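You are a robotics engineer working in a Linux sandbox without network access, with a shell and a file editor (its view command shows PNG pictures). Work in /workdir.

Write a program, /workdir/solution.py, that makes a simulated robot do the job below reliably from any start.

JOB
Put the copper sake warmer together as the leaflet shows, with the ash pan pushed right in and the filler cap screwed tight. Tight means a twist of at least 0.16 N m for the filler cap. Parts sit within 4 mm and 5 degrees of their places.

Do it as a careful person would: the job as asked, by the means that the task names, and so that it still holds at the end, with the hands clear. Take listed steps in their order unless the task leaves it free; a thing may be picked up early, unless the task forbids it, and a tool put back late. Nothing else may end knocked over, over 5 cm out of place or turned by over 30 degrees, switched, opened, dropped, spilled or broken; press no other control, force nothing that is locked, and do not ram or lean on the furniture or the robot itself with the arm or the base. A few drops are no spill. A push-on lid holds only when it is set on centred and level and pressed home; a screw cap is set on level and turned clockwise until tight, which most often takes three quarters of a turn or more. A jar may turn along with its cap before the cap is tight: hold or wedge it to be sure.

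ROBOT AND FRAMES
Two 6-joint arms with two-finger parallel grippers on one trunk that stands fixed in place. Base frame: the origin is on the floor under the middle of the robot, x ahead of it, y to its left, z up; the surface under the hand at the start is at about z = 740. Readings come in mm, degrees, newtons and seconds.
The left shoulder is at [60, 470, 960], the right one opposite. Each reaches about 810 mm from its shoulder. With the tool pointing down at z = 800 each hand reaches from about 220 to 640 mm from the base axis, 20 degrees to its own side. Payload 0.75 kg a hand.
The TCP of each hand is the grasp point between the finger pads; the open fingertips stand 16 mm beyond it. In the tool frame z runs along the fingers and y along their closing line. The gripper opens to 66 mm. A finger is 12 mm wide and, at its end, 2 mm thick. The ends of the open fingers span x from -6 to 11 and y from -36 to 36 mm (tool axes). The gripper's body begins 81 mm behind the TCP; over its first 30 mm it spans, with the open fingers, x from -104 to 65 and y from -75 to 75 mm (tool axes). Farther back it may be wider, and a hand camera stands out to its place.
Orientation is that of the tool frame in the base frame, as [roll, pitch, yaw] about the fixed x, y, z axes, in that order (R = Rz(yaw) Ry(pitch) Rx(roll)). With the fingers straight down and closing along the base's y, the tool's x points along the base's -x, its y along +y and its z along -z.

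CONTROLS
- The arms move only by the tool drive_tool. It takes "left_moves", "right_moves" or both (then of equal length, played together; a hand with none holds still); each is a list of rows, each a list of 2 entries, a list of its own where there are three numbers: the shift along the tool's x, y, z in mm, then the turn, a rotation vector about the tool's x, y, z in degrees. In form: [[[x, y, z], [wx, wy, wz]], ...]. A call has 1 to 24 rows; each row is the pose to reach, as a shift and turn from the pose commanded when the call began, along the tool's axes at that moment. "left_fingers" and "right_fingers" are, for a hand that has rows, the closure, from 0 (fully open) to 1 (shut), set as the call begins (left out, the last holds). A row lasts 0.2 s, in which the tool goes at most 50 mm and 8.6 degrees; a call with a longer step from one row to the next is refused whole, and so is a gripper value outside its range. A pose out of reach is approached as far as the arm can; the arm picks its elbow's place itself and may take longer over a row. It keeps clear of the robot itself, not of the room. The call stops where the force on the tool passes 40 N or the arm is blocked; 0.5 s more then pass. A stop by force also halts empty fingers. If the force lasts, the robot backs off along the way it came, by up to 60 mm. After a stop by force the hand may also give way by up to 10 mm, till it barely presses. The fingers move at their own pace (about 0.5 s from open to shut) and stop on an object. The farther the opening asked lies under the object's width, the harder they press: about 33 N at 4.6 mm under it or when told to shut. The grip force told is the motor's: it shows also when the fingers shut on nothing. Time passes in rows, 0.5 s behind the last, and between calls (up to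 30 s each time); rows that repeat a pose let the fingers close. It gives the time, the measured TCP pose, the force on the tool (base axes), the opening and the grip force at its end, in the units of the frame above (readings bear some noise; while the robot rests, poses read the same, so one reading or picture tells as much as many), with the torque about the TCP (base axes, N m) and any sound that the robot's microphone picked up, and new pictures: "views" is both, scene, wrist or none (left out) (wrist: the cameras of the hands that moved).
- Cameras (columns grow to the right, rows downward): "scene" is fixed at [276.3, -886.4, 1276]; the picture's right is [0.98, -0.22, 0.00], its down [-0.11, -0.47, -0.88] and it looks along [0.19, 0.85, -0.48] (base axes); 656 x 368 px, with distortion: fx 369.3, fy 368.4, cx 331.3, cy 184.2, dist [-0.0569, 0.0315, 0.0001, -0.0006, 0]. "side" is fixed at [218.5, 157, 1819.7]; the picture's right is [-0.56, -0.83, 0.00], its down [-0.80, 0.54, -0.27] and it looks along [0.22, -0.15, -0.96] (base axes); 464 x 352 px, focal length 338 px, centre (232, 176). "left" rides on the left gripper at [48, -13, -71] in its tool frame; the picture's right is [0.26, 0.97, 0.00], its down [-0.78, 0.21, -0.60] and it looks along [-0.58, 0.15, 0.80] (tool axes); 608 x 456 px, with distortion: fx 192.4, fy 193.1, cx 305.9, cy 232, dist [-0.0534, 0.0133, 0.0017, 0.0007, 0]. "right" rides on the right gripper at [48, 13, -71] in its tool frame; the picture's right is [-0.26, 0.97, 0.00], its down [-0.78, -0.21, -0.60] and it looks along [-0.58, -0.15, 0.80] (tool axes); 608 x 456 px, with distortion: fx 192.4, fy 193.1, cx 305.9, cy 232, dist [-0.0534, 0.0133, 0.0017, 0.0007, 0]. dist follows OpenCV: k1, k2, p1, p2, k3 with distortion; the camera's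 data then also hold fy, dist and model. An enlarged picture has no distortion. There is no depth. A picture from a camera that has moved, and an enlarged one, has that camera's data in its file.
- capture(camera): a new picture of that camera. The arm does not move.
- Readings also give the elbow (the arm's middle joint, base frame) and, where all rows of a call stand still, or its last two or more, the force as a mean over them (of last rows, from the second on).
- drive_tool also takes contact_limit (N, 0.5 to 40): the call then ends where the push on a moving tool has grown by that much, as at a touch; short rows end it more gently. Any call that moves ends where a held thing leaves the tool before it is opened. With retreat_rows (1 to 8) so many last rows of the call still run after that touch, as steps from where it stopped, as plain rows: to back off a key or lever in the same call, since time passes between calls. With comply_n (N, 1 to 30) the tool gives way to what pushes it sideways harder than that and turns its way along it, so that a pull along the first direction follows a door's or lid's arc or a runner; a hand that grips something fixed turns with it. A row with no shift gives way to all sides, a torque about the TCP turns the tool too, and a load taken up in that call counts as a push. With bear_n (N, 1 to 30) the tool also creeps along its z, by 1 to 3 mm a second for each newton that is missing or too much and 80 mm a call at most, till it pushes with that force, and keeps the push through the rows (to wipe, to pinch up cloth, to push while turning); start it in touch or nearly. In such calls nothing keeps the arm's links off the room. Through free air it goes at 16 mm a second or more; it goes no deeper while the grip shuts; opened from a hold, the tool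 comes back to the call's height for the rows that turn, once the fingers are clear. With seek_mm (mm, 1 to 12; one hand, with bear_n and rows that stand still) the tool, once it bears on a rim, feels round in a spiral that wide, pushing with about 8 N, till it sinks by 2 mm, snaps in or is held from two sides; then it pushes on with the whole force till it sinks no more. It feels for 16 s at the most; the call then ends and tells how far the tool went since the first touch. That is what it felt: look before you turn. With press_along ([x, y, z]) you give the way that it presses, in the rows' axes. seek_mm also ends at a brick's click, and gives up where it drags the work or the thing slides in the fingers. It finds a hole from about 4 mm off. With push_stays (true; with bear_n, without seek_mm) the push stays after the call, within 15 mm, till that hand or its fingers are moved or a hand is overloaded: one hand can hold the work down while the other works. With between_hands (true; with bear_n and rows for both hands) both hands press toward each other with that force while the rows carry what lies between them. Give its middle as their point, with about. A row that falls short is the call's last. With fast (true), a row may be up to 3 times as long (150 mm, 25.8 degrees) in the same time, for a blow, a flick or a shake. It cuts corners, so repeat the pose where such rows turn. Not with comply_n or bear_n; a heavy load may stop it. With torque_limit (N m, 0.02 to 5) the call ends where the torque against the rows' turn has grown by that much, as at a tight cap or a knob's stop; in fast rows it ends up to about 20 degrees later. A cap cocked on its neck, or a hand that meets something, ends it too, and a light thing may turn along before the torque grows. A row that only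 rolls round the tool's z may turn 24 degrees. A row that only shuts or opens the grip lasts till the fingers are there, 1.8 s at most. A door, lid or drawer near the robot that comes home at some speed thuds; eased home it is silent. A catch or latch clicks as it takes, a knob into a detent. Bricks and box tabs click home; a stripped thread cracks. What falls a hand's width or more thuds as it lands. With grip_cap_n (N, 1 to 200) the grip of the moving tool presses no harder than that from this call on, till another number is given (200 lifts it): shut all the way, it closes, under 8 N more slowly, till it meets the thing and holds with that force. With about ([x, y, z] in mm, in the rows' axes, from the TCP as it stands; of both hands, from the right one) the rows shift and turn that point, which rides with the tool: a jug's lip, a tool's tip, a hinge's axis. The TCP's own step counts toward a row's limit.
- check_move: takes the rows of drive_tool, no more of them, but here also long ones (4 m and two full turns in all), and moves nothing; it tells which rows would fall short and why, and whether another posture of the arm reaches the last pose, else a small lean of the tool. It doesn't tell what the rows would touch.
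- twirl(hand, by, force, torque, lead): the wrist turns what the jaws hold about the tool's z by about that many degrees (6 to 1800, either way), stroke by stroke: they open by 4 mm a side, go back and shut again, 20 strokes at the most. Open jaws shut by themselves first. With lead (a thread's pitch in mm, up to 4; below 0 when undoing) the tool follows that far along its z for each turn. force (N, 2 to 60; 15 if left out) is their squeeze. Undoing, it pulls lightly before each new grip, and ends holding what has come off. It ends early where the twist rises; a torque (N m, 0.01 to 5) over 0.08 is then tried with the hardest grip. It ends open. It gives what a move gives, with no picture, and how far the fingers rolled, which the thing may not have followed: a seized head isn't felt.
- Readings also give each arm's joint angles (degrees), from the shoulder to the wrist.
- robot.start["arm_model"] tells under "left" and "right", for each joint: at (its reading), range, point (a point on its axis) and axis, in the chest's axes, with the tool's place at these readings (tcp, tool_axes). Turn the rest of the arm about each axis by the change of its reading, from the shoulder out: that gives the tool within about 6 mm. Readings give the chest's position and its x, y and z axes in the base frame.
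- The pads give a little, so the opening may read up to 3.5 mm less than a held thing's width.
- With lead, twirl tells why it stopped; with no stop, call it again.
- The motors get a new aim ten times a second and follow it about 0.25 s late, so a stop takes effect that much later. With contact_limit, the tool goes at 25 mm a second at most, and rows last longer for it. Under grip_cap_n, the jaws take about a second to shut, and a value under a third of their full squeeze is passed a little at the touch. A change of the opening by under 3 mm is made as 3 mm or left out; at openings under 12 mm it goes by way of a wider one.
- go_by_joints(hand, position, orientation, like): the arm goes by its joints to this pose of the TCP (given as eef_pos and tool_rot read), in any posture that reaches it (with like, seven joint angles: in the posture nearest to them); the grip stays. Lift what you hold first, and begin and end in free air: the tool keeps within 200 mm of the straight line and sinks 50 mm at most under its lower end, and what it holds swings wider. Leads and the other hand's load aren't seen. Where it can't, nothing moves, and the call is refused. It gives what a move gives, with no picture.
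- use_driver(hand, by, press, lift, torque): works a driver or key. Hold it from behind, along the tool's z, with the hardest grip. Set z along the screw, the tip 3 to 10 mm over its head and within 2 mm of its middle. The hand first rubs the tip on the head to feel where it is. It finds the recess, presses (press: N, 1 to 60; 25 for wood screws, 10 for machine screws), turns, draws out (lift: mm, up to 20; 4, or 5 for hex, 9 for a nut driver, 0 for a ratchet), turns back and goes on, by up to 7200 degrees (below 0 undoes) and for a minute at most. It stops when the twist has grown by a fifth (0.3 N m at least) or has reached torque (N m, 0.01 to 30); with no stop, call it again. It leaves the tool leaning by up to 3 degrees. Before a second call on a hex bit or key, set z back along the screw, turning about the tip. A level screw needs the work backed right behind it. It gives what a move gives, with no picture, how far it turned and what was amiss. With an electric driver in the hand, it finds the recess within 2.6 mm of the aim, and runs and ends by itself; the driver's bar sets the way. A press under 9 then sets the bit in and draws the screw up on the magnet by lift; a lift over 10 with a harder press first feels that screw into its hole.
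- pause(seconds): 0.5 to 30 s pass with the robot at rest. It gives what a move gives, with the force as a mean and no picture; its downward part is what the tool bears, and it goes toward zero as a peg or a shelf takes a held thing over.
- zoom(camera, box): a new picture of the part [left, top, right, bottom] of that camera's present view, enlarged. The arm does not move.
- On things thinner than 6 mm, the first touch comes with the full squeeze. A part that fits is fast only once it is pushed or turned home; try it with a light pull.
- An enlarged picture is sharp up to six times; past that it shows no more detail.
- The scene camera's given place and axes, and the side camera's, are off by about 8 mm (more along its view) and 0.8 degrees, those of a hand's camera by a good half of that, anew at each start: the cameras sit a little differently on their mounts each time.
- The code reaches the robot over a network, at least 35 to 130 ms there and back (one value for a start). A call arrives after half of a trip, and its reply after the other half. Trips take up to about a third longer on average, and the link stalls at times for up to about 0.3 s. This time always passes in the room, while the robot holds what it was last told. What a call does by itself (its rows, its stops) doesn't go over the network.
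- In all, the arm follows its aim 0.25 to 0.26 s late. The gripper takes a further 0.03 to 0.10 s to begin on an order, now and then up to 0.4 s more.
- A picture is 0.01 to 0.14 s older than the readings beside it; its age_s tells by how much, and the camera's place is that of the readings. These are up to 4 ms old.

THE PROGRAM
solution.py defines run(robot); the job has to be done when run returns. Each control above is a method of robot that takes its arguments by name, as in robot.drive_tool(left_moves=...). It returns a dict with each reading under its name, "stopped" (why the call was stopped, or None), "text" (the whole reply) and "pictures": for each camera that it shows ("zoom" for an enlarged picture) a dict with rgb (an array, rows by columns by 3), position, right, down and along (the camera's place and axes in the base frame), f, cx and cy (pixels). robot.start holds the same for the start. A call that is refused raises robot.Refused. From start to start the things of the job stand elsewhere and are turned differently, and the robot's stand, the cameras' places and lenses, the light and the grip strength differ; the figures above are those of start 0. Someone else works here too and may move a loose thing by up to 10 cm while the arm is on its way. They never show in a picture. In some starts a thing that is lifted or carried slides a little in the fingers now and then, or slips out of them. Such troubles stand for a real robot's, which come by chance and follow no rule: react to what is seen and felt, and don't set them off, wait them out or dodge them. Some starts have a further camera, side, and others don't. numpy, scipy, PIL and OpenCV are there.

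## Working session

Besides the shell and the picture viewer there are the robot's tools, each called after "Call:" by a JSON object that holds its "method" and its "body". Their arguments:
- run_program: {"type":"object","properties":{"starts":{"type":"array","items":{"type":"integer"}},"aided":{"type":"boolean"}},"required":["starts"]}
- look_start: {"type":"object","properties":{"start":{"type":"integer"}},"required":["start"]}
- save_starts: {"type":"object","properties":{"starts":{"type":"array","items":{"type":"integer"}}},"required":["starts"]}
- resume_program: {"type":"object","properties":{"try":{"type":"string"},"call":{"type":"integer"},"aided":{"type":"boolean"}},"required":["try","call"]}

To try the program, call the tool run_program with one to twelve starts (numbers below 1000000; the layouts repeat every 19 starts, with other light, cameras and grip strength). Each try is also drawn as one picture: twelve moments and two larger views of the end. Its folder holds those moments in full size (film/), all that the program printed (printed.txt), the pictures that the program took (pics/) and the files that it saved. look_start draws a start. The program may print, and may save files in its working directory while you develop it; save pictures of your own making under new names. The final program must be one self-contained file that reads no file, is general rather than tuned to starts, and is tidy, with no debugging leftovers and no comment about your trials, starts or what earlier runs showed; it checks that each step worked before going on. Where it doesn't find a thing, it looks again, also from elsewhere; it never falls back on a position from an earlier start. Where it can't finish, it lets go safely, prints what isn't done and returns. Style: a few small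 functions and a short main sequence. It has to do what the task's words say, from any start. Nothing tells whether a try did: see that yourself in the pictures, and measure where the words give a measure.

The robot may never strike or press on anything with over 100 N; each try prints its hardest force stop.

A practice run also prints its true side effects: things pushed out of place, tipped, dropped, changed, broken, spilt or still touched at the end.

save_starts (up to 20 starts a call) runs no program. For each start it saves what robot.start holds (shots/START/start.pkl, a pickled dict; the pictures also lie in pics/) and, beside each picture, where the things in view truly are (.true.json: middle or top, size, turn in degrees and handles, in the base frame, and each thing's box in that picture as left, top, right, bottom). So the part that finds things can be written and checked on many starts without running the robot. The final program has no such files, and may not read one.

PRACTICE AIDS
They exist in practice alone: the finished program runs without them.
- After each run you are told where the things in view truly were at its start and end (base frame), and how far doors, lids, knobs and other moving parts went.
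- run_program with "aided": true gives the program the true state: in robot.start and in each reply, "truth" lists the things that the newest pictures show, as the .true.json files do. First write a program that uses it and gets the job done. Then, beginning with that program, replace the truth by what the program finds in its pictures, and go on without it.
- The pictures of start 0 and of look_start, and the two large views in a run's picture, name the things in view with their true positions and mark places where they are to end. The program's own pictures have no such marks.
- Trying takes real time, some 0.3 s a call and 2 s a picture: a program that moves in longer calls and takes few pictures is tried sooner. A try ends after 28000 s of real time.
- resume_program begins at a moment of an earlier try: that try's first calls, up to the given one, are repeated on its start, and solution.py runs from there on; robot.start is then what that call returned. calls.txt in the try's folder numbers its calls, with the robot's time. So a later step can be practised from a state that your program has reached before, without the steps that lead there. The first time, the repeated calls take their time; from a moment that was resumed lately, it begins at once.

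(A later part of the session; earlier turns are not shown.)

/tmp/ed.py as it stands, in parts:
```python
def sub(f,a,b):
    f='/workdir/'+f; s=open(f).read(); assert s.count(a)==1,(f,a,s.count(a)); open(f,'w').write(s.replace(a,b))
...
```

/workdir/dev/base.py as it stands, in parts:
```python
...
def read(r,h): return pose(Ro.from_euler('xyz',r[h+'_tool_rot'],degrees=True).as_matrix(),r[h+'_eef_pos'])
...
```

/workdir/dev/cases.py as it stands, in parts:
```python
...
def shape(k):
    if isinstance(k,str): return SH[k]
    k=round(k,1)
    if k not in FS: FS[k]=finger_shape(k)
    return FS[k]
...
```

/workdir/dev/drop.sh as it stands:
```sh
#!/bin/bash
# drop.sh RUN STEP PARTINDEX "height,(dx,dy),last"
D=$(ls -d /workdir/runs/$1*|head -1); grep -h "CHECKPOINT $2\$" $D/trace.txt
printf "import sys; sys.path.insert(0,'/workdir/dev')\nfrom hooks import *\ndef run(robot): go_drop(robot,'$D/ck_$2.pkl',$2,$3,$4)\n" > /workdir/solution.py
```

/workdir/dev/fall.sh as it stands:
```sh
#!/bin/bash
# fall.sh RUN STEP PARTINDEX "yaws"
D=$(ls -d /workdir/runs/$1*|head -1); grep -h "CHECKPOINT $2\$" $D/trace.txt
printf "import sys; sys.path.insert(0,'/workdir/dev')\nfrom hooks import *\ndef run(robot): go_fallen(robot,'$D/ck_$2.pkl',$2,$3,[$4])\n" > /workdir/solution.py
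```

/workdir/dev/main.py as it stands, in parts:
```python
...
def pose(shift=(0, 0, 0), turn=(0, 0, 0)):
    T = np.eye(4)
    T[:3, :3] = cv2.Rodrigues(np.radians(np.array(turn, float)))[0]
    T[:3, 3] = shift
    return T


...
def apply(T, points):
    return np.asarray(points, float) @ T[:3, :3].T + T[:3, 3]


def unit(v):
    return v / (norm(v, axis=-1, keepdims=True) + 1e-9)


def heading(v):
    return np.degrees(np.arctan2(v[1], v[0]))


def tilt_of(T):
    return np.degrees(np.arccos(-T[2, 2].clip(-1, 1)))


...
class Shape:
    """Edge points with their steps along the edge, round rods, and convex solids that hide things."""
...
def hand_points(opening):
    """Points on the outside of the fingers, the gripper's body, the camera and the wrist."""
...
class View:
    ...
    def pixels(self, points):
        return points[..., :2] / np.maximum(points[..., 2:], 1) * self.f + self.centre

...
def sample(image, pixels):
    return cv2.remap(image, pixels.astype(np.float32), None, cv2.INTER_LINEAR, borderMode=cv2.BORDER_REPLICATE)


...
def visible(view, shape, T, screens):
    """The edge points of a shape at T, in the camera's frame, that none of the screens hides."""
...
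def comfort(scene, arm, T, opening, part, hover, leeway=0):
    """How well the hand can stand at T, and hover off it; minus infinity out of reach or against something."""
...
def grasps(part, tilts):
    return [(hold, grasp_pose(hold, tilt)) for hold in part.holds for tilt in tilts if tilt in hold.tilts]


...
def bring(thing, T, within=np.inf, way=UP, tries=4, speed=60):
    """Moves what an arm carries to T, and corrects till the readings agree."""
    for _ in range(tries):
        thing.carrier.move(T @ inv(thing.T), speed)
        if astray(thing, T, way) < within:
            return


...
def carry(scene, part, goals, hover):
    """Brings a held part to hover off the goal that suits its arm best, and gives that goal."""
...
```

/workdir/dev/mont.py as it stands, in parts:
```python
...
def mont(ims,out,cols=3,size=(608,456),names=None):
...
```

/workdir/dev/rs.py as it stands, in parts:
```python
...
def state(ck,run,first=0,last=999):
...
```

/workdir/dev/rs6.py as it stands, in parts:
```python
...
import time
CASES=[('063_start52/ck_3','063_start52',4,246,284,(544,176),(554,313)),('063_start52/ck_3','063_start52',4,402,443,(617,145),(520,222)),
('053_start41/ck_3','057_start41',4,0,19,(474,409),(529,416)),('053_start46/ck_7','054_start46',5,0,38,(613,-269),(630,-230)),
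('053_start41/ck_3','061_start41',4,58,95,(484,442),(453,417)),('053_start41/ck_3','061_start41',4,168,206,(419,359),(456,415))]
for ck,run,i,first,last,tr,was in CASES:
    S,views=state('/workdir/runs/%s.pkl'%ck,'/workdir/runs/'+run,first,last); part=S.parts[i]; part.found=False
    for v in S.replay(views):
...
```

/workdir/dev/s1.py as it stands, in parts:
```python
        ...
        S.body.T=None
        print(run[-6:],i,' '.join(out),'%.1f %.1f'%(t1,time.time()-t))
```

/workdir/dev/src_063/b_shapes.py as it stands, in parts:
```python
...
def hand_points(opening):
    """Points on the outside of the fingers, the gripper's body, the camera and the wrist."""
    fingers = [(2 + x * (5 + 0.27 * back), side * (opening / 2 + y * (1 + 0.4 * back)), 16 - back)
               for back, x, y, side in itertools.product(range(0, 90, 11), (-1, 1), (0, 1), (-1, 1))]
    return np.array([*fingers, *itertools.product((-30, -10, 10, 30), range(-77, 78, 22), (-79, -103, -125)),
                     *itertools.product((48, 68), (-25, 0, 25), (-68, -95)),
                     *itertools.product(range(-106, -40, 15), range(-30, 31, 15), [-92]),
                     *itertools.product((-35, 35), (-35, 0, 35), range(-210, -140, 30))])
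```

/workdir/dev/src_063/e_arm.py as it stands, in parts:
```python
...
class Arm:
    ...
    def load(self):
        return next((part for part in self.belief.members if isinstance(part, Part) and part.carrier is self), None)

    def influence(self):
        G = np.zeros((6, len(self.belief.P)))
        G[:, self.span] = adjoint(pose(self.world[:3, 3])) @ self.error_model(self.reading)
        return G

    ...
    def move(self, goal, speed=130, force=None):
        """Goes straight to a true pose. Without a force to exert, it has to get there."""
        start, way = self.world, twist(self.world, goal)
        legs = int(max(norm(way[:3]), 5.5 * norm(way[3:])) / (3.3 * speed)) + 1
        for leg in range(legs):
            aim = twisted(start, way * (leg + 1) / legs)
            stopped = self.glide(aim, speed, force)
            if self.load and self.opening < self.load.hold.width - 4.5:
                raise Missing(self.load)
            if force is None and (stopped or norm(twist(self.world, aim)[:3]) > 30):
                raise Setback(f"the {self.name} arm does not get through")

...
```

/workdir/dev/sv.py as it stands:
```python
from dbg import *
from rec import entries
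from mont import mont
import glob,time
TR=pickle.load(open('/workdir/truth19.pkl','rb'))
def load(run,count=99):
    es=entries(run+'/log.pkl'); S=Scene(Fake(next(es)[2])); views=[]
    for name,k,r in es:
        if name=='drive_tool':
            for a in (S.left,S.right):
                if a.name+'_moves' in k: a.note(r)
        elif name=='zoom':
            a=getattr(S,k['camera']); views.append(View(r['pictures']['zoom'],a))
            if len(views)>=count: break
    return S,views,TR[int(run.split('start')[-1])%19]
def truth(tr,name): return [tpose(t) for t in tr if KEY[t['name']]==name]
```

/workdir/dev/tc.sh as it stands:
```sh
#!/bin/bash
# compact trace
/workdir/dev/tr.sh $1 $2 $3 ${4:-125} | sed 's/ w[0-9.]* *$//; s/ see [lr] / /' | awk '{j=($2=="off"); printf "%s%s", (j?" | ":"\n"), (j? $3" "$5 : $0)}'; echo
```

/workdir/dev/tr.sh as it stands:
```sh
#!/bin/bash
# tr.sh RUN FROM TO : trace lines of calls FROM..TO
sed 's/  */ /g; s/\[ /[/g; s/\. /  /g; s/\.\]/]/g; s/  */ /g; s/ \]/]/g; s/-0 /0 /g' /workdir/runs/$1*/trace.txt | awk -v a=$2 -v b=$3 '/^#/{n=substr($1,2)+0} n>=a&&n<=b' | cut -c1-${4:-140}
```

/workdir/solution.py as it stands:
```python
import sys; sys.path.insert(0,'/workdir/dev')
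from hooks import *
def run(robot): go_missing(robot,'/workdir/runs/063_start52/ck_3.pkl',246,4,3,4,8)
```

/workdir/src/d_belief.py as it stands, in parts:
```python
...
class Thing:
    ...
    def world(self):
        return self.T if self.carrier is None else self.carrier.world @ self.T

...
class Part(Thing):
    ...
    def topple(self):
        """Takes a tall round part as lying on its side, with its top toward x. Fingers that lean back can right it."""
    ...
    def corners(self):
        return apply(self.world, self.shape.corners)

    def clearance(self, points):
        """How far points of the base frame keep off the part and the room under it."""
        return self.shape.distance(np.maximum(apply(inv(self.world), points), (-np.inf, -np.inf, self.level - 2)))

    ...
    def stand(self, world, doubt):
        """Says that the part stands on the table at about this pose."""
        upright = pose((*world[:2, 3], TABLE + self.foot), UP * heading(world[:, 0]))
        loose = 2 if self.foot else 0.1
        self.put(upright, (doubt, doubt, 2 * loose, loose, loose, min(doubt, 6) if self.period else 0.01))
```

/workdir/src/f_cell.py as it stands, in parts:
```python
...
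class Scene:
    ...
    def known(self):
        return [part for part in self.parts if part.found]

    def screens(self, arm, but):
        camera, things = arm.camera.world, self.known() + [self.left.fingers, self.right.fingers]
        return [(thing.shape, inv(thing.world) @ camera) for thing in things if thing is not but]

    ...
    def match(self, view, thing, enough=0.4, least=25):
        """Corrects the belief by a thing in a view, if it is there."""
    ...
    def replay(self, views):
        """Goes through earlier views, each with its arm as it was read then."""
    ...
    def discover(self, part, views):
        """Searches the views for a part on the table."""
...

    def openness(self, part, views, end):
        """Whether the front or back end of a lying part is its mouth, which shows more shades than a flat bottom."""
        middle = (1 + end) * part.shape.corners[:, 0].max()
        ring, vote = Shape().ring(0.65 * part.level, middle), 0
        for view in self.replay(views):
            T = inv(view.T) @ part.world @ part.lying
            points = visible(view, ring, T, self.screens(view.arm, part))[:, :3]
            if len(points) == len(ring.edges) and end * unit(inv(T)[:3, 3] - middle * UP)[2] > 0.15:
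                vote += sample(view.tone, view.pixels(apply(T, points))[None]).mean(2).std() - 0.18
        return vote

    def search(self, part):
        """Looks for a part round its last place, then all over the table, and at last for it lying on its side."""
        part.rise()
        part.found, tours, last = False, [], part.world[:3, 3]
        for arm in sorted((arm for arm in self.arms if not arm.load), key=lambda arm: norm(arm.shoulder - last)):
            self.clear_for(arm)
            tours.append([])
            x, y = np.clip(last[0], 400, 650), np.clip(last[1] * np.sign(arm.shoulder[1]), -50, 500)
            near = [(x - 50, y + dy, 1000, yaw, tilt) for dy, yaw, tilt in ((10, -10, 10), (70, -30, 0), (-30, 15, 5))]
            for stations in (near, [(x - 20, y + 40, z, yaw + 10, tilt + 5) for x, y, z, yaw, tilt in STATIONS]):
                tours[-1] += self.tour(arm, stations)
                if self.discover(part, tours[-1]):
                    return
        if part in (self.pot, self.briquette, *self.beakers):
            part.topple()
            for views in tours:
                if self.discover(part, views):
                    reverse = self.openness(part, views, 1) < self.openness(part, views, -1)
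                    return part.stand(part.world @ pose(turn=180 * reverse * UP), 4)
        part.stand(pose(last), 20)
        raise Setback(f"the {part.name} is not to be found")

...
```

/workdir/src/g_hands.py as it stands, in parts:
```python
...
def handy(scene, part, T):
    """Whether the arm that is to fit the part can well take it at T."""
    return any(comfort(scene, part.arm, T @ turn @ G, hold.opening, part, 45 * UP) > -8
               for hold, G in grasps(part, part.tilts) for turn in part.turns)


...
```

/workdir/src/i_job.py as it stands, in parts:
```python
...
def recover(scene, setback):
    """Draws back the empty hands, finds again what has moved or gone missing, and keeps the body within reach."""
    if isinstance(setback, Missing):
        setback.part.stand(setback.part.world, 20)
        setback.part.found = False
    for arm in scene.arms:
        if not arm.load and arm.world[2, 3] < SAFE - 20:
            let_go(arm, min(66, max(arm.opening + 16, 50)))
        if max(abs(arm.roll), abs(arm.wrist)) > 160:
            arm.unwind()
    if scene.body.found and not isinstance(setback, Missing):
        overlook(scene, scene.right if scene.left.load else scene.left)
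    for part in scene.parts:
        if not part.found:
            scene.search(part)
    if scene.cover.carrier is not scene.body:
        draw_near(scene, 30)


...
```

View /tmp/m.png

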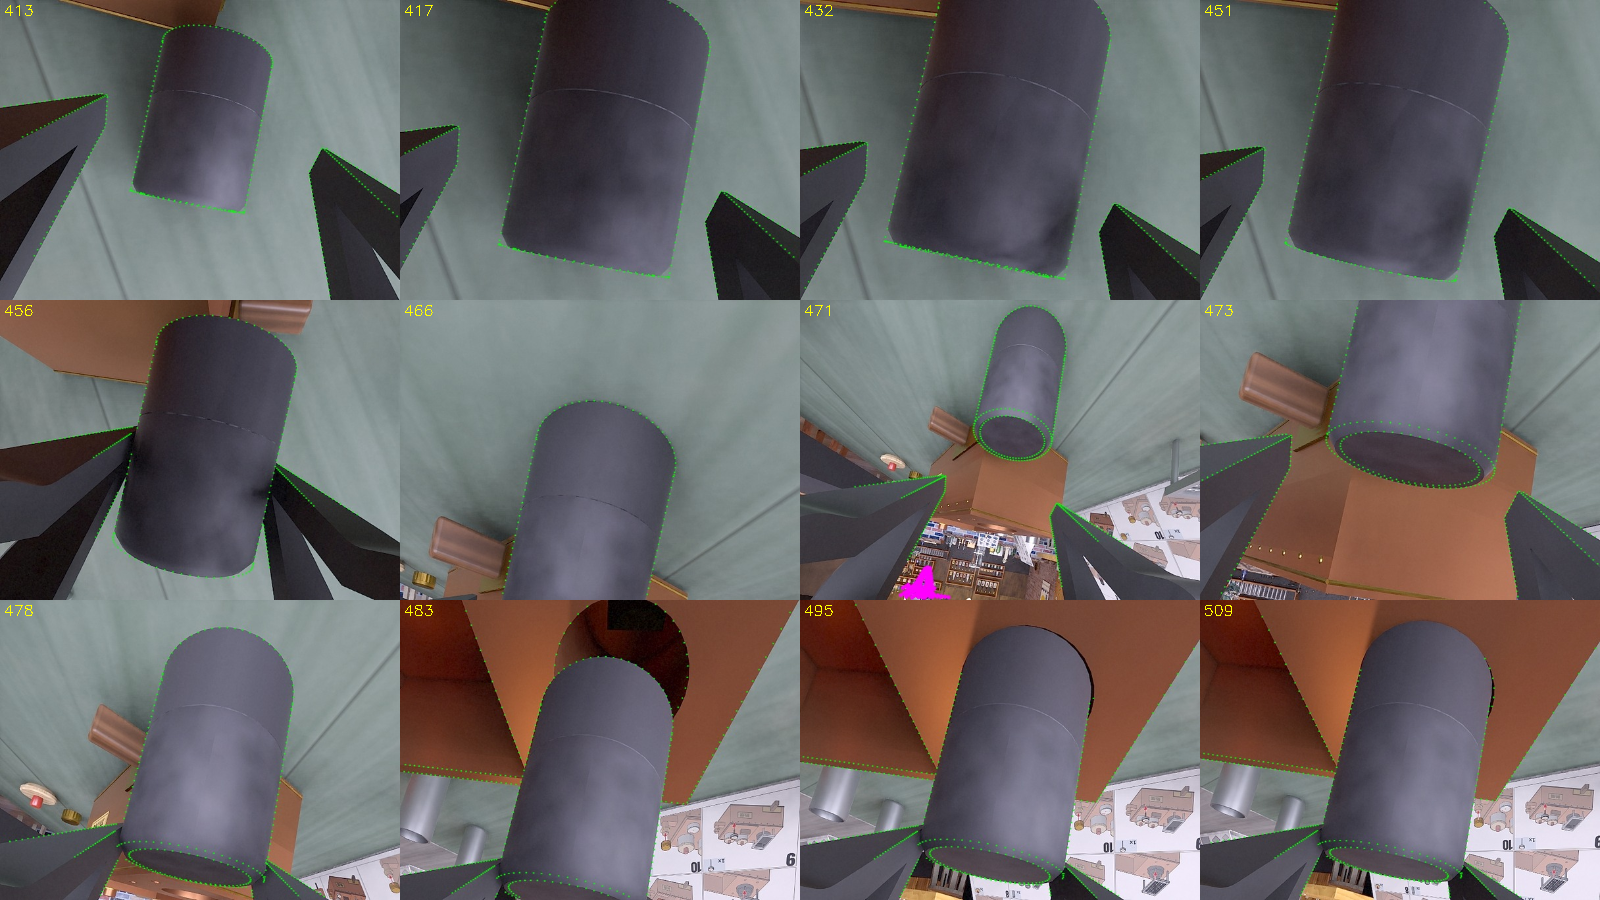

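```bash
cd /workdir/dev; cat > rs3.py <<'EOF'
from rs import *
CASES=[('053_start41/ck_3','057_start41',4,0,19,(474,409),171),('053_start46/ck_7','054_start46',5,0,38,(608,-274),105),
('053_start41/ck_3','061_start41',4,58,95,(484,442),10),('053_start41/ck_3','061_start41',4,168,206,(419,359),27),
('053_start41/ck_3','062_start41',4,52,94,(409,392),-147),
('063_start52/ck_3','063_start52',4,246,284,(544,176),-115),('063_start52/ck_3','063_start52',4,349,390,(520,222),-118),('063_start52/ck_3','063_start52',4,402,443,(617,145),-116)]
IM=[];NM=[]
for ck,run,i,first,last,tr,yaw in CASES:
    S,views=state('/workdir/runs/%s.pkl'%ck,'/workdir/runs/'+run,first,last); part=S.parts[i]; part.found=False; views=views[:9]
    for v in S.replay(views):
        for t in S.known(): S.match(v,t,.55)
    part.topple(); part.stand(pose((*tr,740),UP*yaw),4)
    for v in S.replay(views): S.match(v,part)
    half=part.shape.corners[:,0].max(); r=part.level; print(run,first)
    for e in (1,-1):
        out=[]
        for v in S.replay(views):
            T=inv(v.T)@part.world@part.lying; mid=(1+e)*half; c=e*unit(inv(T)[:3,3]-mid*UP)[2]
            ring=Shape().ring(.65*r,mid); pts=visible(v,ring,T,S.screens(v.arm,part))[:,:3]
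            if c>.15 and len(pts)==len(ring.edges):
                tone=lambda P: sample(v.tone,v.pixels(apply(T,P))[None])[0].mean(1)
                q=tone(pts); rim=tone(Shape().ring(.9*r,mid).edges[:,:3]); side=tone(np.array([(-r,0,z) for z in range(10,int(2*half)-10,5)]))
                out.append('%.2f: %.2f %.2f %.2f |'%(c,q.std(),q.mean()-np.median(rim),q.mean()-np.median(side)))
                u=v.pixels(apply(T,mid*UP)); IM.append(cv2.getRectSubPix((255*(v.rgb[:,:,::-1]/255.)**.6).astype(np.uint8),(90,90),tuple(u.tolist()))); NM.append('%.2f'%c+(' m' if e>0 else ' b'))
        print('  ','mouth ' if e>0 else 'bottom',*out)
mont(IM,'/tmp/m.png',10,(130,130),NM)
EOF
python3 rs3.py
```

```text
057_start41 0
   mouth  0.33: 0.46 -0.50 -0.86 | 0.37: 0.47 -0.52 -0.85 |
   bottom
054_start46 0
   mouth  0.52: 0.27 -0.70 -1.19 | 0.47: 0.25 -0.62 -1.08 | 0.35: 0.27 -0.54 -1.21 |
   bottom 0.31: 0.13 -0.23 -1.32 |
061_start41 58
   mouth 
   bottom 0.19: 0.04 -0.02 -0.12 | 0.18: 0.05 -0.01 -0.25 | 0.47: 0.04 -0.23 -0.56 |
061_start41 168
   mouth 
   bottom 0.24: 0.06 -0.14 -0.40 |
062_start41 52
   mouth  0.27: 0.36 -0.36 -1.08 |
   bottom
063_start52 246
   mouth 
   bottom 0.17: 0.03 -0.09 0.35 | 0.37: 0.06 -0.09 0.25 | 0.29: 0.05 -0.07 0.28 |
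063_start52 349
   mouth  0.52: 0.02 -0.23 -1.28 | 0.49: 0.01 -0.24 -1.27 | 0.25: 0.03 -0.32 -1.20 |
   bottom
063_start52 402
   mouth  0.15: 0.05 -0.37 -0.93 |
   bottom 0.23: 0.04 -0.04 0.32 |
```

```bash
cd /workdir/dev; python3 - <<'EOF'
s=open('rs3.py').read()
s=s.replace("tone=lambda P: sample(v.tone,v.pixels(apply(T,P))[None])[0].mean(1)","tone=lambda P: np.exp(sample(v.tone,v.pixels(apply(T,P))[None])[0]).mean(1)-25")
s=s.replace("out.append('%.2f: %.2f %.2f %.2f |'%(c,q.std(),q.mean()-np.median(rim),q.mean()-np.median(side)))","out.append('%.2f: in %d %d %d rim %d %d %d side %d all %d|'%(c,*np.percentile(q,(15,50,85)),*np.percentile(rim,(15,50,85)),np.median(side),np.median(v.rgb)))")
open('rs3.py','w').write(s)
EOF
python3 rs3.py
```

```text
057_start41 0
   mouth  0.33: in 1 3 54 rim 23 38 49 side 65 all 112| 0.37: in 1 3 54 rim 35 40 50 side 66 all 134|
   bottom
054_start46 0
   mouth  0.52: in 8 19 38 rim 50 69 104 side 128 all 67| 0.47: in 8 19 35 rim 48 58 87 side 108 all 73| 0.35: in 10 34 41 rim 44 63 118 side 149 all 83|
   bottom 0.31: in 35 41 55 rim 33 62 82 side 232 all 94|
061_start41 58
   mouth 
   bottom 0.19: in 48 51 53 rim 46 52 111 side 61 all 131| 0.18: in 44 47 51 rim 38 48 99 side 68 all 128| 0.47: in 27 31 32 rim 27 44 103 side 72 all 141|
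061_start41 168
   mouth 
   bottom 0.24: in 23 27 31 rim 27 35 79 side 53 all 127|
062_start41 52
   mouth  0.27: in 2 3 33 rim 21 26 39 side 80 all 138|
   bottom
063_start52 246
   mouth 
   bottom 0.17: in 66 70 73 rim 65 78 88 side 42 all 106| 0.37: in 51 56 61 rim 57 64 80 side 38 all 94| 0.29: in 63 67 73 rim 66 74 89 side 45 all 110|
063_start52 349
   mouth  0.52: in 0 0 1 rim 2 7 10 side 67 all 84| 0.49: in 0 0 1 rim 3 7 14 side 67 all 99| 0.25: in 0 1 2 rim 3 11 24 side 64 all 110|
   bottom
063_start52 402
   mouth  0.15: in 1 2 3 rim 4 14 24 side 44 all 111|
   bottom 0.23: in 56 59 64 rim 56 63 77 side 36 all 97|
```

View /tmp/m.png

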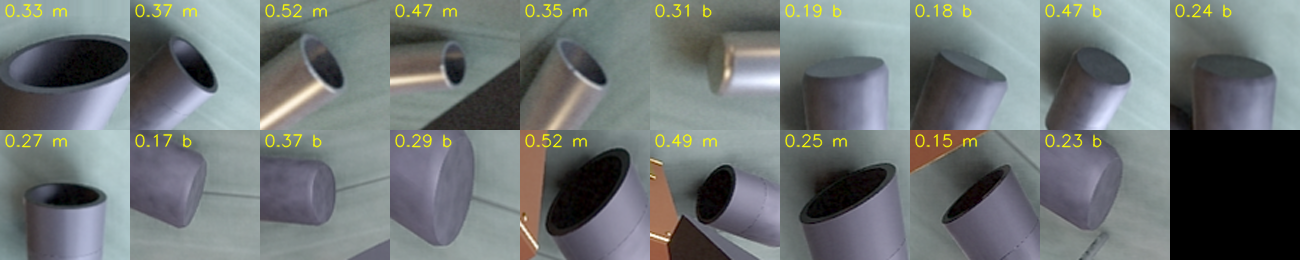

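```bash
cd /workdir/dev; cat > _e.py <<'EOF'
from ed import *
import re
f='/workdir/src/f_cell.py'; s=open(f).read()
a=s.index('    def openness'); b=s.index('    def search')
s=s[:a]+'''    def openness(self, part, views, end):
        """Whether the front or back end of a lying part is its mouth, which has a deep shadow inside the rim."""
        rim, vote = Shape().ring(0.9 * part.level, 0), 0
        for view in self.replay(views):
            T = inv(view.T) @ part.world @ part.lying @ pose(UP * (1 + end) * part.shape.corners[:, 0].max())
            points = visible(view, rim, T, self.screens(view.arm, part))[:, :3]
            if len(points) == len(rim.edges) and end * unit(inv(T)[:3, 3])[2] > 0.15:
                inner, outer = sample(view.rgb, view.pixels(apply(T, [0.72 * points, points]))).mean(2) + 0.5
                vote += 0.35 - np.percentile(inner, 15) / np.median(outer)
        return vote

'''+s[b:]
open(f,'w').write(s)
sub('src/i_job.py','''        setback.part.stand(setback.part.world, 20)
        setback.part.found = False
''','''        lost = setback.part
        if lost.carrier in scene.arms and lost.carrier.grips(lost):
            bring(lost, carry(scene, lost, [lost.origin], 25 * UP), speed=40)
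        lost.stand(lost.world, 20)
        lost.found = False
''')
sub('src/e_arm.py','if self.load and self.opening < self.load.hold.width - 4.5:','if self.load and not self.grips(self.load):')
sub('src/e_arm.py','''    def influence(self):''','''    def grips(self, part):
        return self.opening > part.hold.width - 4.5

    def influence(self):''')
EOF
python3 _e.py; cat > rs7.py <<'EOF'
from rs import *
CASES=[('053_start41/ck_3','057_start41',4,0,19,(474,409),171),('053_start46/ck_7','054_start46',5,0,38,(608,-274),105),
('053_start41/ck_3','061_start41',4,58,95,(484,442),10),('053_start41/ck_3','061_start41',4,168,206,(419,359),27),
('053_start41/ck_3','062_start41',4,52,94,(409,392),-147),
('063_start52/ck_3','063_start52',4,246,284,(544,176),-115),('063_start52/ck_3','063_start52',4,402,443,(617,145),-116),('063_start52/ck_3','063_start52',4,349,390,(520,222),-118)]
for ck,run,i,first,last,tr,yaw in CASES:
    S,views=state('/workdir/runs/%s.pkl'%ck,'/workdir/runs/'+run,first,last); part=S.parts[i]; part.found=False; views=views[:9]
    for v in S.replay(views):
        for t in S.known(): S.match(v,t,.55)
    part.topple(); ok=S.discover(part,views)
    print(run,ok,part.world[:2,3].round(),round(heading(part.world[:,0])),'true',tr,yaw,'open %.2f %.2f'%(S.openness(part,views,1),S.openness(part,views,-1)))
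for yaw in (-118,62):
    part.stand(pose((520,222,740),UP*yaw),1); turns=[pose(turn=UP*y)@inv(part.lying) for y in range(0,360,15)]
    for hold,G in grasps(part,part.tilts):
        h=comfort(S,part.arm,part.world@G,hold.opening,part,45*UP); t=max(comfort(S,part.arm,part.world@T@G,hold.opening,part,25*UP) for T in turns)
        if h>-np.inf: print(yaw,hold.bank,round(tilt_of(G)),'%.1f %.1f'%(h,t))
EOF
python3 rs7.py
```

```text
057_start41 True [476. 410.] -10 true (474, 409) 171 open 0.00 0.32
054_start46 True [ 608. -274.] -74 true (608, -274) 105 open -0.21 0.70
061_start41 True [485. 442.] 10 true (484, 442) 10 open 0.00 -1.35
061_start41 True [419. 359.] 27 true (419, 359) 27 open 0.00 -0.30
062_start41 True [409. 392.] 33 true (409, 392) -147 open 0.00 0.29
063_start52 True [552. 176.] 69 true (544, 176) -115 open -2.00 0.00
063_start52 True [618. 147.] 65 true (617, 145) -116 open -0.70 0.00
063_start52 True [527. 217.] -121 true (520, 222) -118 open 0.55 0.00
62 -30 48 -5.6 -3.3
62 -30 45 -4.6 -3.6
62 -30 41 -4.1 -3.9
62 -30 38 -3.9 -4.5
62 -15 33 -2.6 -3.9
62 -15 29 -2.1 -4.5
62 0 30 -4.1 -3.9
62 0 25 -2.2 -4.5
62 15 29 -6.0 -4.5
```

```bash
cd /workdir/dev; cat > _e.py <<'EOF'
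from ed import *
sub('src/g_hands.py','''    return any(comfort(scene, part.arm, T @ turn @ G, hold.opening, part, 45 * UP) > -8
''','''    leeway = 0 if part.lying is None else -8
    return any(comfort(scene, part.arm, T @ turn @ G, hold.opening, part, 45 * UP, leeway) > -8
''')
EOF
python3 _e.py; cat d4.py; python3 - <<'EOF'
import cv2,glob
im=cv2.imread(sorted(glob.glob('/workdir/runs/063_start44/ov/*.jpg'))[0])
import re
for l in open('/workdir/runs/063_start44/trace.txt'):
    if 'thermometer' in l: print(l[:110].rstrip())
EOF
```

```text
"""planning for fallen parts"""
from d2 import *
import copy
def case(seed):
    R=np.random.default_rng(seed); S=true(int(R.integers(19))); log=fake_moves(S); M.draw_near(S,12); log.clear()
    p=[S.pot,S.briquette,*S.beakers][R.choice(4,p=[.2,.1,.35,.35])]
    S.pan.put(S.body.world@pose((FIRE_HOLE,-47.4,12.6)),[1]*6,S.body)
    if p in S.beakers:
        for q,z in ((S.pot,66),(S.briquette,112),(S.grill,110)): q.put(S.body.world@pose((FIRE_HOLE,0,z)),[1]*6,S.body)
        S.cover.put(S.body.world@pose((BATH,0,119)),[1]*6,S.body)
    T0=p.world; p.topple()
    for _ in range(200):
        yaw=R.uniform(-180,180)
        p.stand(pose(T0[:3,3]+[*R.normal(0,45,2),0],UP*yaw),1)
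        if all(min(outside(q.corners,p.corners),outside(p.corners,q.corners))>2 for q in S.parts if q is not p): break
    tag='%d %s (%d,%d,%d) d%d'%(seed,p.name,*p.T[:2,3],yaw,norm((p.T[:3,3]-p.arm.shoulder)[:2])); t=time.time()
    def pick_up(scene,arm,part,goals,hover,tilts):
        e,c=choose_grasp(scene,arm,part,goals,hover,tilts)
        if c is None or e==-np.inf: raise Setback('NONE')
        part.hold,G=c; part.origin=part.world; part.carrier=arm; part.T=inv(G); log.append(arm.name[0]+'t%d(%.0f)'%(round(tilt_of(G)),-e))
    M.pick_up=pick_up
    try: M.stand_up(S,p)
    except Setback as e: log.append(str(e))
    print(tag,' '.join(log),'%.0fs'%(time.time()-t),flush=True)
if __name__=='__main__':
    for s in (range(int(sys.argv[1]),int(sys.argv[2])) if len(sys.argv)==3 else map(int,sys.argv[1:])): case(s)
#493   see l thermometer 0.68 n194 [-0.6  0.5  0.6  0.1  0.2  0. ]
#493 seat thermometer bath cover
#493 take left thermometer tilt30 hd80
#498   see l thermometer 0.70 n197 [-0.  -0.2  0.5  0.1 -0.   0. ]
#500   see l thermometer 0.68 n193 [ 0.2 -0.1 -0.1 -0.  -0.1 -0. ]
#504   see l thermometer 0.82 n190 [-0.5 -0.8  1.  -0.1 -0.3 -0. ]
#504 carry thermometer
#509   see l thermometer 0.75 n190 [-0.  -0.1  0.1  0.   0.   0. ]
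#509 line_up thermometer bath cover
#510   see l thermometer 0.84 n128 [ 0.1 -0.  -0.  -0.1 -0.1  0. ]
#512   see l thermometer 0.81 n163 [-0.  0. -0.  0.  0. -0.]
#514   see l thermometer 0.82 n190 [-0.  0.  0.  0.  0. -0.]
#516   see l thermometer 0.82 n190 [-0.  -0.1  0.  -0.   0.   0. ]
#518   see l thermometer 0.83 n168 [-0.   0.3  0.1  0.2 -0.  -0. ]
#519 leave thermometer bath cover
#523   see l thermometer 0.66 n117 [0.5 1.2 0.4 0.2 0.3 0. ]
#523 LEFT thermometer [0.5 1.  0.5 0.1 0.3 0. ]
#523 DONE the thermometer
```

Call:
{"method": "resume_program", "body": {"try": "063_start52", "call": 246}}

```text
start 52: the program ran to its end; ended at 662 s after 167 calls; force stops 0; side effects: none; picture: runs/065_start52/film.png
truly, at the start (base frame, mm): copper warmer body middle [628.0, -80.0, 809.0], turned -77.0 degrees; ash pan middle [478.0, 185.0, 755.0], turned -71.0 degrees; iron fire pot middle [554.0, 313.0, 778.0], turned -72.0 degrees; charcoal briquette middle [327.0, 233.0, 763.0], turned -59.0 degrees; snack grill middle [690.0, 204.0, 772.0], turned 18.0 degrees; bath cover middle [423.0, -345.0, 757.0], turned -89.0 degrees; tin beaker middle [554.0, -303.0, 798.0], turned -82.0 degrees; beaker lid middle [377.0, -33.0, 754.0], turned -75.0 degrees; tin beaker middle [699.0, -417.0, 798.0], turned -123.0 degrees; beaker lid middle [397.0, -132.0, 754.0], turned -68.0 degrees; sake thermometer middle [629.0, 354.0, 786.0], turned -90.0 degrees; filler cap middle [450.0, -5.0, 749.0], turned -107.0 degrees
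truly, at the end (base frame, mm): copper warmer body middle [462.0, -27.0, 809.0], turned -121.0 degrees; ash pan middle [475.0, 80.0, 768.0], turned -121.0 degrees; iron fire pot middle [512.0, 58.0, 844.0], turned -100.0 degrees; charcoal briquette middle [511.0, 59.0, 875.0], turned -60.0 degrees; snack grill middle [690.0, 204.0, 772.0], turned 18.0 degrees; bath cover middle [423.0, -345.0, 757.0], turned -89.0 degrees; tin beaker middle [554.0, -303.0, 798.0], turned -82.0 degrees; beaker lid middle [259.0, -100.0, 754.0], turned -15.0 degrees; tin beaker middle [699.0, -417.0, 798.0], turned -123.0 degrees; beaker lid middle [337.0, -222.0, 754.0], turned -68.0 degrees; sake thermometer middle [631.0, 354.0, 786.0], turned -73.0 degrees; filler cap middle [280.0, -177.0, 749.0], turned -61.0 degrees
#246 the fire pot is not where it was
#323 the hand does not get to the fire pot
```

```bash
cd /workdir/dev; ./tc.sh 065_start52 284 345 120 | grep -vE "body 0|support" | head -60; python3 - <<'EOF'
import cv2,numpy as np
ims=[cv2.resize(cv2.imread('../runs/063_start44/ov/%03d.jpg'%n),(400,300)) for n in (493,498,504)]
cv2.imwrite('/tmp/m.png',np.hstack(ims))
EOF
```

```text
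#284 openness 1 -2.04
#284 openness -1 0.00
#284 draw_near
#284 seat fire pot body
#284 stand_up fire pot
#284 set_aside fire pot
#285 mv r [-50 -101 48] miss [0.4 1.1 1.1 0.5 -0.2 0.1] F [0 1 -6]
#285 take left fire pot tilt15 hd0
#286 grip 66 -> 65.6
#287 mv l [125 -141 -36] miss [-0.3 -0.4 -3 0.4 0.5 -0.1] F [-10 4 -3]
#288 mv l [125 -141 -33] miss [1.4 0.4 -2.6 0.7 0 0.1] F [-21 11 -6]
#289 mv l [4 -3 -127] miss [0.5 0.3 0.4 0 0.1 -0.2] F [2 -2 4]
#290 fire pot 0.57/0.57/0.58 n163 [-0.4 -0.9 0.2 0 0.3 0.1]
#291 mv l [0 -1 -41] miss [0.2 -2.3 0.4 -0.4 -0.3 0.3] F [4 -1 4]
#292 fire pot 0.57/0.57/0.57 n147 [0.2 0 0.2 0 0.1 0.1]
#293 mv l [2 3 -0] miss [-1.3 -1.2 -0.1 -0.1 0.3 -0.3] F [-18 8 2]
#294 fire pot 0.57/0.57/0.57 n148 [0 -0.3 0.1 0 0 0]
#295 mv l [3 2 -0] miss [0.6 -0.2 0.1 0.1 0.1 -0.1] F [-17 9 1]
#296 fire pot 0.57/0.57/0.57 n148 [-0.1 0 0.1 0 0 -0]
#297 mv l [-1 -8 -35] miss [2.6 0.4 1.1 0.3 -0.1 -0.3] F [-15 8 3]
#298 mv l [-3 0 -1] miss [3 -1.8 1.6 -0.4 -0.5 0] F [22 -11 -5]
#299 mv l [-3 2 -2] miss [-1.3 -0.4 1 -0.3 -0.2 0.2] F [18 -8 -6]
#300 grip 0 -> 55.6
#301 mv l [0 0 60] miss [-1.9 2.4 -5.3 0.1 0.3 -0.1] F [6 -4 -11]
#302 fire pot 0.68 n158 [-2.4 -1.2 0.2 0.9 0 -1]
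#302 carry fire pot
#303 mv l [0 0 104] miss [0 3.2 1.5 0.6 0.2 0.5] F [-16 8 -8]
#304 mv l [-1 -2 47] miss [1.8 -1.9 1.3 -0.4 -0.7 0.1] F [16 -10 -3]
#305 mv l [-2 0 46] miss [-1.3 1.4 1.4 0.4 0.1 -0.2] F [-20 12 -11]
#306 mv l [-17 45 -97] miss [-0.6 -1.7 0.5 -0.2 0.1 -0.1] F [-2 3 -1]
#307 mv l [1 2 -135] miss [0.6 -0.4 1.4 -0.3 0 0.5] F [2 -1 1]
#308 fire pot 0.63 n158 [-0.1 0 0.1 0 -0.2 -0]
#309 mv l [-1 -1 -27] miss [0.4 0.6 0.6 0.2 -0.3 -0.2] F [0 0 4]
#310 mv l [0 0 0] miss [0 0.1 -0.1 0 0 0] F [-5 3 5]
#311 grip 66 -> 65.6
#312 mv l [-7 -6 44] miss [2.4 0.8 0.9 -0.2 0 0.1] F [8 -5 -5]
#313 fire pot 0.52/0.52/0.52 n135 [1 3.5 0.6 0 -0.1 -0.2]
#313 take left fire pot tilt29 hd0
#314 grip 66 -> 65.6
#315 mv l [0 0 159] miss [0.6 -0.6 2.6 -0.3 -0.6 -0.3] F [1 -1 -7]
#316 mv l [6 29 -3] miss [-0.1 -0.5 0 0.1 0.1 0.3] F [-13 4 -3]
#317 mv l [0 0 -136] miss [-2 0.7 0 -0.1 0.1 -0.3] F [-1 1 3]
#318 fire pot 0.71 n128 [1 0.3 0 0 0 0.3]
#319 mv l [4 0 -41] miss [0 -0.8 0.4 -0.3 -0.1 -0.3] F [2 0 4]
#320 fire pot 0.79 n90 [0.3 0.2 -0.4 0 0 -0.1]
#321 mv l [-5 -16 -32] miss [4.8 0.1 6.6 0.2 -0.7 0.9] F [-13 5 10]
#322 mv l [-5 0 -7] miss [4.6 -1.2 6.9 -0.3 -0.7 0.5] F [-10 1 17]
#323 mv l [-5 1 -7] miss [3.9 -1.1 5.2 0.1 -1 0.1] F [-5 1 21]
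#323 SETBACK the hand does not get to the fire pot
#323 recover
#324 mv l [0 0 0] miss [-0.5 -0.4 -0.4 -0.1 -0.1 -0.5] F [-5 1 21]
#325 grip 66 -> 65.6
#326 mv l [4 16 41] miss [-8.3 -0.8 -18 0.4 2 -1.2] F [3 -2 -8]
#327 mv l [0 0 181] miss [-2.1 2.1 0.4 -0.2 0 -0.3] F [1 -1 -6]
#328 mv l [-52 -106 20] miss [3 0.2 -2.2 0.5 -0.5 0.4] F [-13 9 -3]
#329 mv l [-55 -106 22] miss [1.5 1.5 0.1 0.2 0 0.2] F [-4 5 -1]
#330 draw_near
#330 seat fire pot body
#330 stand_up fire pot
```

View /tmp/m.png

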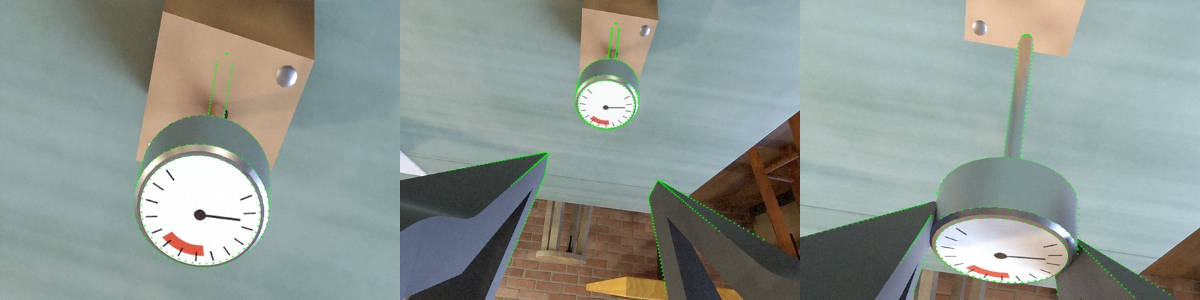

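```bash
cd /workdir/dev; cat > _t.py <<'EOF'
from rs import *
for run,n in (('065_start52',323-246),('064_start52',417-246),('064_start52',435-246)):
    S,views=state('/workdir/runs/063_start52/ck_3.pkl','/workdir/runs/'+run,0,n)
    a=S.left; th=S.thermometer; P=apply(inv(a.world)@th.world,Shape().ring(18,84).edges[::6,:3]); H=hand_points(66)
    print(run,th.world[:3,3].round(),'dial top in tool',P.mean(0).round(),P.min(0).round(),P.max(0).round(),'clear',th.clearance(apply(a.world,H)).min().round(),H[th.clearance(apply(a.world,H)).argmin()])
EOF
python3 _t.py
```

```text
065_start52 [631. 358. 745.] dial top in tool [-123.    3. -116.] [-139.  -13. -125.] [-108.   21. -108.] clear 9.0 [-106.   15.  -92.]
064_start52 [631. 358. 745.] dial top in tool [-121.  -15. -126.] [-134.  -32. -137.] [-107.    4. -113.] clear 15.0 [-106.  -15.  -92.]
064_start52 [631. 358. 745.] dial top in tool [-117.  -33. -163.] [-130.  -49. -175.] [-103.  -15. -151.] clear 37.0 [-106.  -15.  -92.]
```

```bash
cd /workdir/dev; python3 d2.py > /tmp/d2_a.txt 2>&1 & 
cd /workdir/dev; sleep 20; cat > _e.py <<'EOF'
from ed import *
sub('src/b_shapes.py','range(-30, 31, 15), [-92]),','range(-30, 31, 15), (-92, -118)),')
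EOF
python3 _e.py; python3 d2.py > /tmp/d2_b.txt 2>&1; wait; diff <(sed 's/ [0-9]*s$//' /tmp/d2_a.txt) <(sed 's/ [0-9]*s$//' /tmp/d2_b.txt) | cut -c1-250; head -3 /tmp/d2_b.txt | cut -c1-250; ./drop.sh 063_start44 11 10 "110"
```

```text
4c4
< 3 (470,24,-104) las0(6) lbe15(3) rbe15(1) lfi30(10) lgr45(9) L0 R1 rba15(2) L0 as:9/t25 fi:4/t15 br:3/t15 gr:3/t15 ba:4/t15 be:4/t35 be:2/t25 be:5/t30 be:2/t15 th:8/t30 fi:6/t0
---
> 3 (470,24,-104) las0(6) lbe15(3) rbe15(1) lfi30(10) lgr45(9) L0 R1 rba15(2) L0 as:9/t25 fi:4/t15 br:3/t15 gr:3/t15 ba:4/t15 be:4/t35 be:2/t25 be:5/t30 be:3/t15 th:8/t30 fi:6/t0
10c10
< 9 (475,32,-108) las5(6) rbe15(2) rbe15(1) rfi25(9) R3 as:9/t25 fi:4/t15 br:3/t15 ASIDE lgr45(9) gr:2/t15 ba:5/t20 be:6/t35 be:2/t25 be:5/t30 be:2/t15 th:7/t30 fi:5/t0
---
> 9 (475,32,-108) las5(6) rbe15(2) rbe15(1) rfi25(9) R3 as:9/t25 fi:4/t15 br:3/t15 ASIDE lgr45(9) gr:2/t15 ba:5/t20 be:6/t35 be:2/t25 be:5/t30 be:2/t15 th:7/t30 fi:6/t0
0 (464,11,-107) las5(6) lgr15(4) rbe15(2) rbe15(1) rfi25(9) R3 as:9/t25 fi:4/t15 br:3/t15 gr:2/t15 ba:4/t15 be:4/t30 be:2/t20 be:5/t25 be:2/t15 th:7/t35 fi:6/t0 14s
1 (473,25,-119) las10(6) rbe15(2) rfi15(8) R1 as:8/t25 fi:4/t20 br:3/t15 gr:7/t35 ba:4/t15 be:4/t30 be:2/t20 be:6/t30 be:2/t15 th:6/t25 fi:6/t0 11s
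2 (465,5,-109) las15(6) rbe15(2) rbe5(2) lbr10(1) rfi15(7) lgr45(8) R3 as:9/t25 fi:5/t20 br:4/t15 gr:2/t15 ba:5/t15 be:4/t30 be:2/t20 be:5/t25 be:3/t10 th:7/t35 fi:6/t0 15s
#488 CHECKPOINT 11
```

Call:
{"method": "resume_program", "body": {"try": "063_start44", "call": 488}}

```text
start 44: the program ran to its end; ended at 772 s after 19 calls; force stops 0; side effects: none; picture: runs/066_start44/film.png
truly, at the start (base frame, mm): copper warmer body middle [582.0, -37.0, 809.0], turned -92.0 degrees; ash pan middle [407.0, 119.0, 755.0], turned -87.0 degrees; iron fire pot middle [551.0, 313.0, 778.0], turned -93.0 degrees; charcoal briquette middle [327.0, 209.0, 763.0], turned -96.0 degrees; snack grill middle [713.0, 226.0, 772.0], turned 39.0 degrees; bath cover middle [445.0, -347.0, 757.0], turned -86.0 degrees; tin beaker middle [581.0, -309.0, 798.0], turned -88.0 degrees; beaker lid middle [404.0, -93.0, 754.0], turned -82.0 degrees; tin beaker middle [562.0, -418.0, 798.0], turned -73.0 degrees; beaker lid middle [348.0, -190.0, 754.0], turned -69.0 degrees; sake thermometer middle [629.0, 354.0, 786.0], turned -90.0 degrees; filler cap middle [388.0, 26.0, 749.0], turned -73.0 degrees
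truly, at the end (base frame, mm): copper warmer body middle [465.0, -9.0, 809.0], turned -118.0 degrees; ash pan middle [472.0, 100.0, 768.0], turned -118.0 degrees; iron fire pot middle [512.0, 79.0, 844.0], turned -120.0 degrees; charcoal briquette middle [511.0, 79.0, 875.0], turned -94.0 degrees; snack grill middle [513.0, 79.0, 882.0], turned 62.0 degrees; bath cover middle [453.0, -30.0, 876.0], turned -118.0 degrees; tin beaker middle [489.0, -12.0, 842.0], turned -56.0 degrees; beaker lid middle [458.0, -70.0, 907.0], turned -94.0 degrees; tin beaker middle [459.0, -70.0, 842.0], turned -26.0 degrees; beaker lid middle [488.0, -13.0, 907.0], turned -126.0 degrees; sake thermometer middle [631.0, 356.0, 786.0], turned -80.0 degrees; filler cap middle [261.0, -184.0, 749.0], turned 33.0 degrees
```

```bash
cd /workdir/dev; ./drop.sh 063_start44 11 10 "140,(-12,-8)"
```

```text
#488 CHECKPOINT 11
```

Call:
{"method": "resume_program", "body": {"try": "063_start44", "call": 488}}

```text
start 44: the program ran to its end; ended at 772 s after 20 calls; force stops 0; side effects: none; picture: runs/067_start44/film.png
truly, at the start (base frame, mm): copper warmer body middle [582.0, -37.0, 809.0], turned -92.0 degrees; ash pan middle [407.0, 119.0, 755.0], turned -87.0 degrees; iron fire pot middle [551.0, 313.0, 778.0], turned -93.0 degrees; charcoal briquette middle [327.0, 209.0, 763.0], turned -96.0 degrees; snack grill middle [713.0, 226.0, 772.0], turned 39.0 degrees; bath cover middle [445.0, -347.0, 757.0], turned -86.0 degrees; tin beaker middle [581.0, -309.0, 798.0], turned -88.0 degrees; beaker lid middle [404.0, -93.0, 754.0], turned -82.0 degrees; tin beaker middle [562.0, -418.0, 798.0], turned -73.0 degrees; beaker lid middle [348.0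, -190.0, 754.0], turned -69.0 degrees; sake thermometer middle [629.0, 354.0, 786.0], turned -90.0 degrees; filler cap middle [388.0, 26.0, 749.0], turned -73.0 degrees
truly, at the end (base frame, mm):
```

```bash
cd /workdir/dev; ./drop.sh 063_start44 11 10 "180,(-60,-60)"
```

```text
#488 CHECKPOINT 11
```

Call:
{"method": "resume_program", "body": {"try": "063_start44", "call": 488}}

```text
start 44: the program ran to its end; ended at 772 s after 18 calls; force stops 0; side effects: none; picture: runs/068_start44/film.png
truly, at the start (base frame, mm): copper warmer body middle [582.0, -37.0, 809.0], turned -92.0 degrees; ash pan middle [407.0, 119.0, 755.0], turned -87.0 degrees; iron fire pot middle [551.0, 313.0, 778.0], turned -93.0 degrees; charcoal briquette middle [327.0, 209.0, 763.0], turned -96.0 degrees; snack grill middle [713.0, 226.0, 772.0], turned 39.0 degrees; bath cover middle [445.0, -347.0, 757.0], turned -86.0 degrees; tin beaker middle [581.0, -309.0, 798.0], turned -88.0 degrees; beaker lid middle [404.0, -93.0, 754.0], turned -82.0 degrees; tin beaker middle [562.0, -418.0, 798.0], turned -73.0 degrees; beaker lid middle [348.0, -190.0, 754.0], turned -69.0 degrees; sake thermometer middle [629.0, 354.0, 786.0], turned -90.0 degrees; filler cap middle [388.0, 26.0, 749.0], turned -73.0 degrees
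truly, at the end (base frame, mm): copper warmer body middle [465.0, -9.0, 809.0], turned -118.0 degrees; ash pan middle [472.0, 100.0, 768.0], turned -118.0 degrees; iron fire pot middle [512.0, 79.0, 844.0], turned -120.0 degrees; charcoal briquette middle [511.0, 79.0, 875.0], turned -94.0 degrees; snack grill middle [513.0, 79.0, 882.0], turned 62.0 degrees; bath cover middle [453.0, -30.0, 876.0], turned -118.0 degrees; tin beaker middle [489.0, -12.0, 842.0], turned -56.0 degrees; beaker lid middle [458.0, -70.0, 907.0], turned -94.0 degrees; tin beaker middle [459.0, -70.0, 842.0], turned -26.0 degrees; beaker lid middle [488.0, -13.0, 907.0], turned -126.0 degrees; sake thermometer middle [588.0, 311.0, 758.0], turned -63.0 degrees; filler cap middle [261.0, -184.0, 749.0], turned 33.0 degrees
```

```bash
cd /workdir/dev; python3 - <<'EOF'
import cv2,numpy as np,glob
ims=[]
for r in ('067','068'):
    f=sorted(glob.glob(f'../runs/{r}_start44/pics/*.png'))[-1]; ims.append(cv2.resize(cv2.imread(f),(608,456)))
cv2.imwrite('/tmp/m.png',np.hstack(ims))
EOF
tail -4 ../runs/067_start44/trace.txt | cut -c1-140
```

```text
#503   mv l [-12.  -8.  80.] miss [-0.2  1.6  1.3  0.2 -0.2 -0.2] F [ 0.  0. -6.] w34.1   
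#504 SOUND heard: thud, thud
#504   grip 42.1 -> 42.2
#506   mv l [ 0.  0. 60.] miss [-0.9 -0.1 -0.7 -0.   0.2  0.1] F [-20.   3.  -7.] w42.2   
```

View /tmp/m.png

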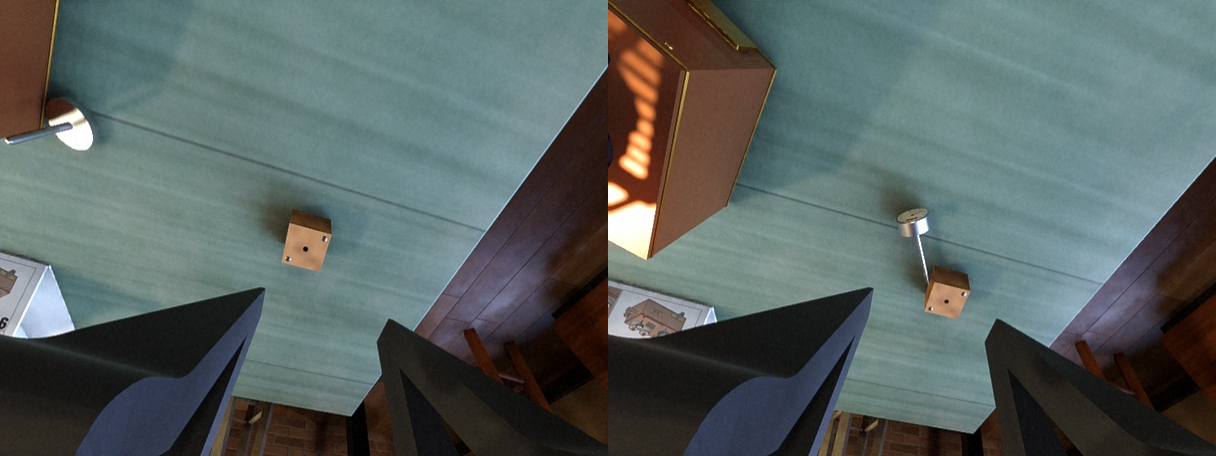

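```bash
cd /workdir/dev; (python3 d4.py 0 25 > /tmp/d4a.txt &  python3 d4.py 25 50 > /tmp/d4b.txt; wait); cat /tmp/d4a.txt /tmp/d4b.txt | grep -c NONE; grep -h NONE /tmp/d4?.txt; ./fall.sh 063_start52 3 4 "0" >/dev/null; ./fall.sh 063_start49 7 5 "40,-130,150"
```

```text
3
16 beaker (730,-73,-146) d778 NONE 9s
18 beaker (658,-365,23) d607 NONE 12s
25 fire pot (590,264,-110) d569 NONE 10s
#423 CHECKPOINT 7
```

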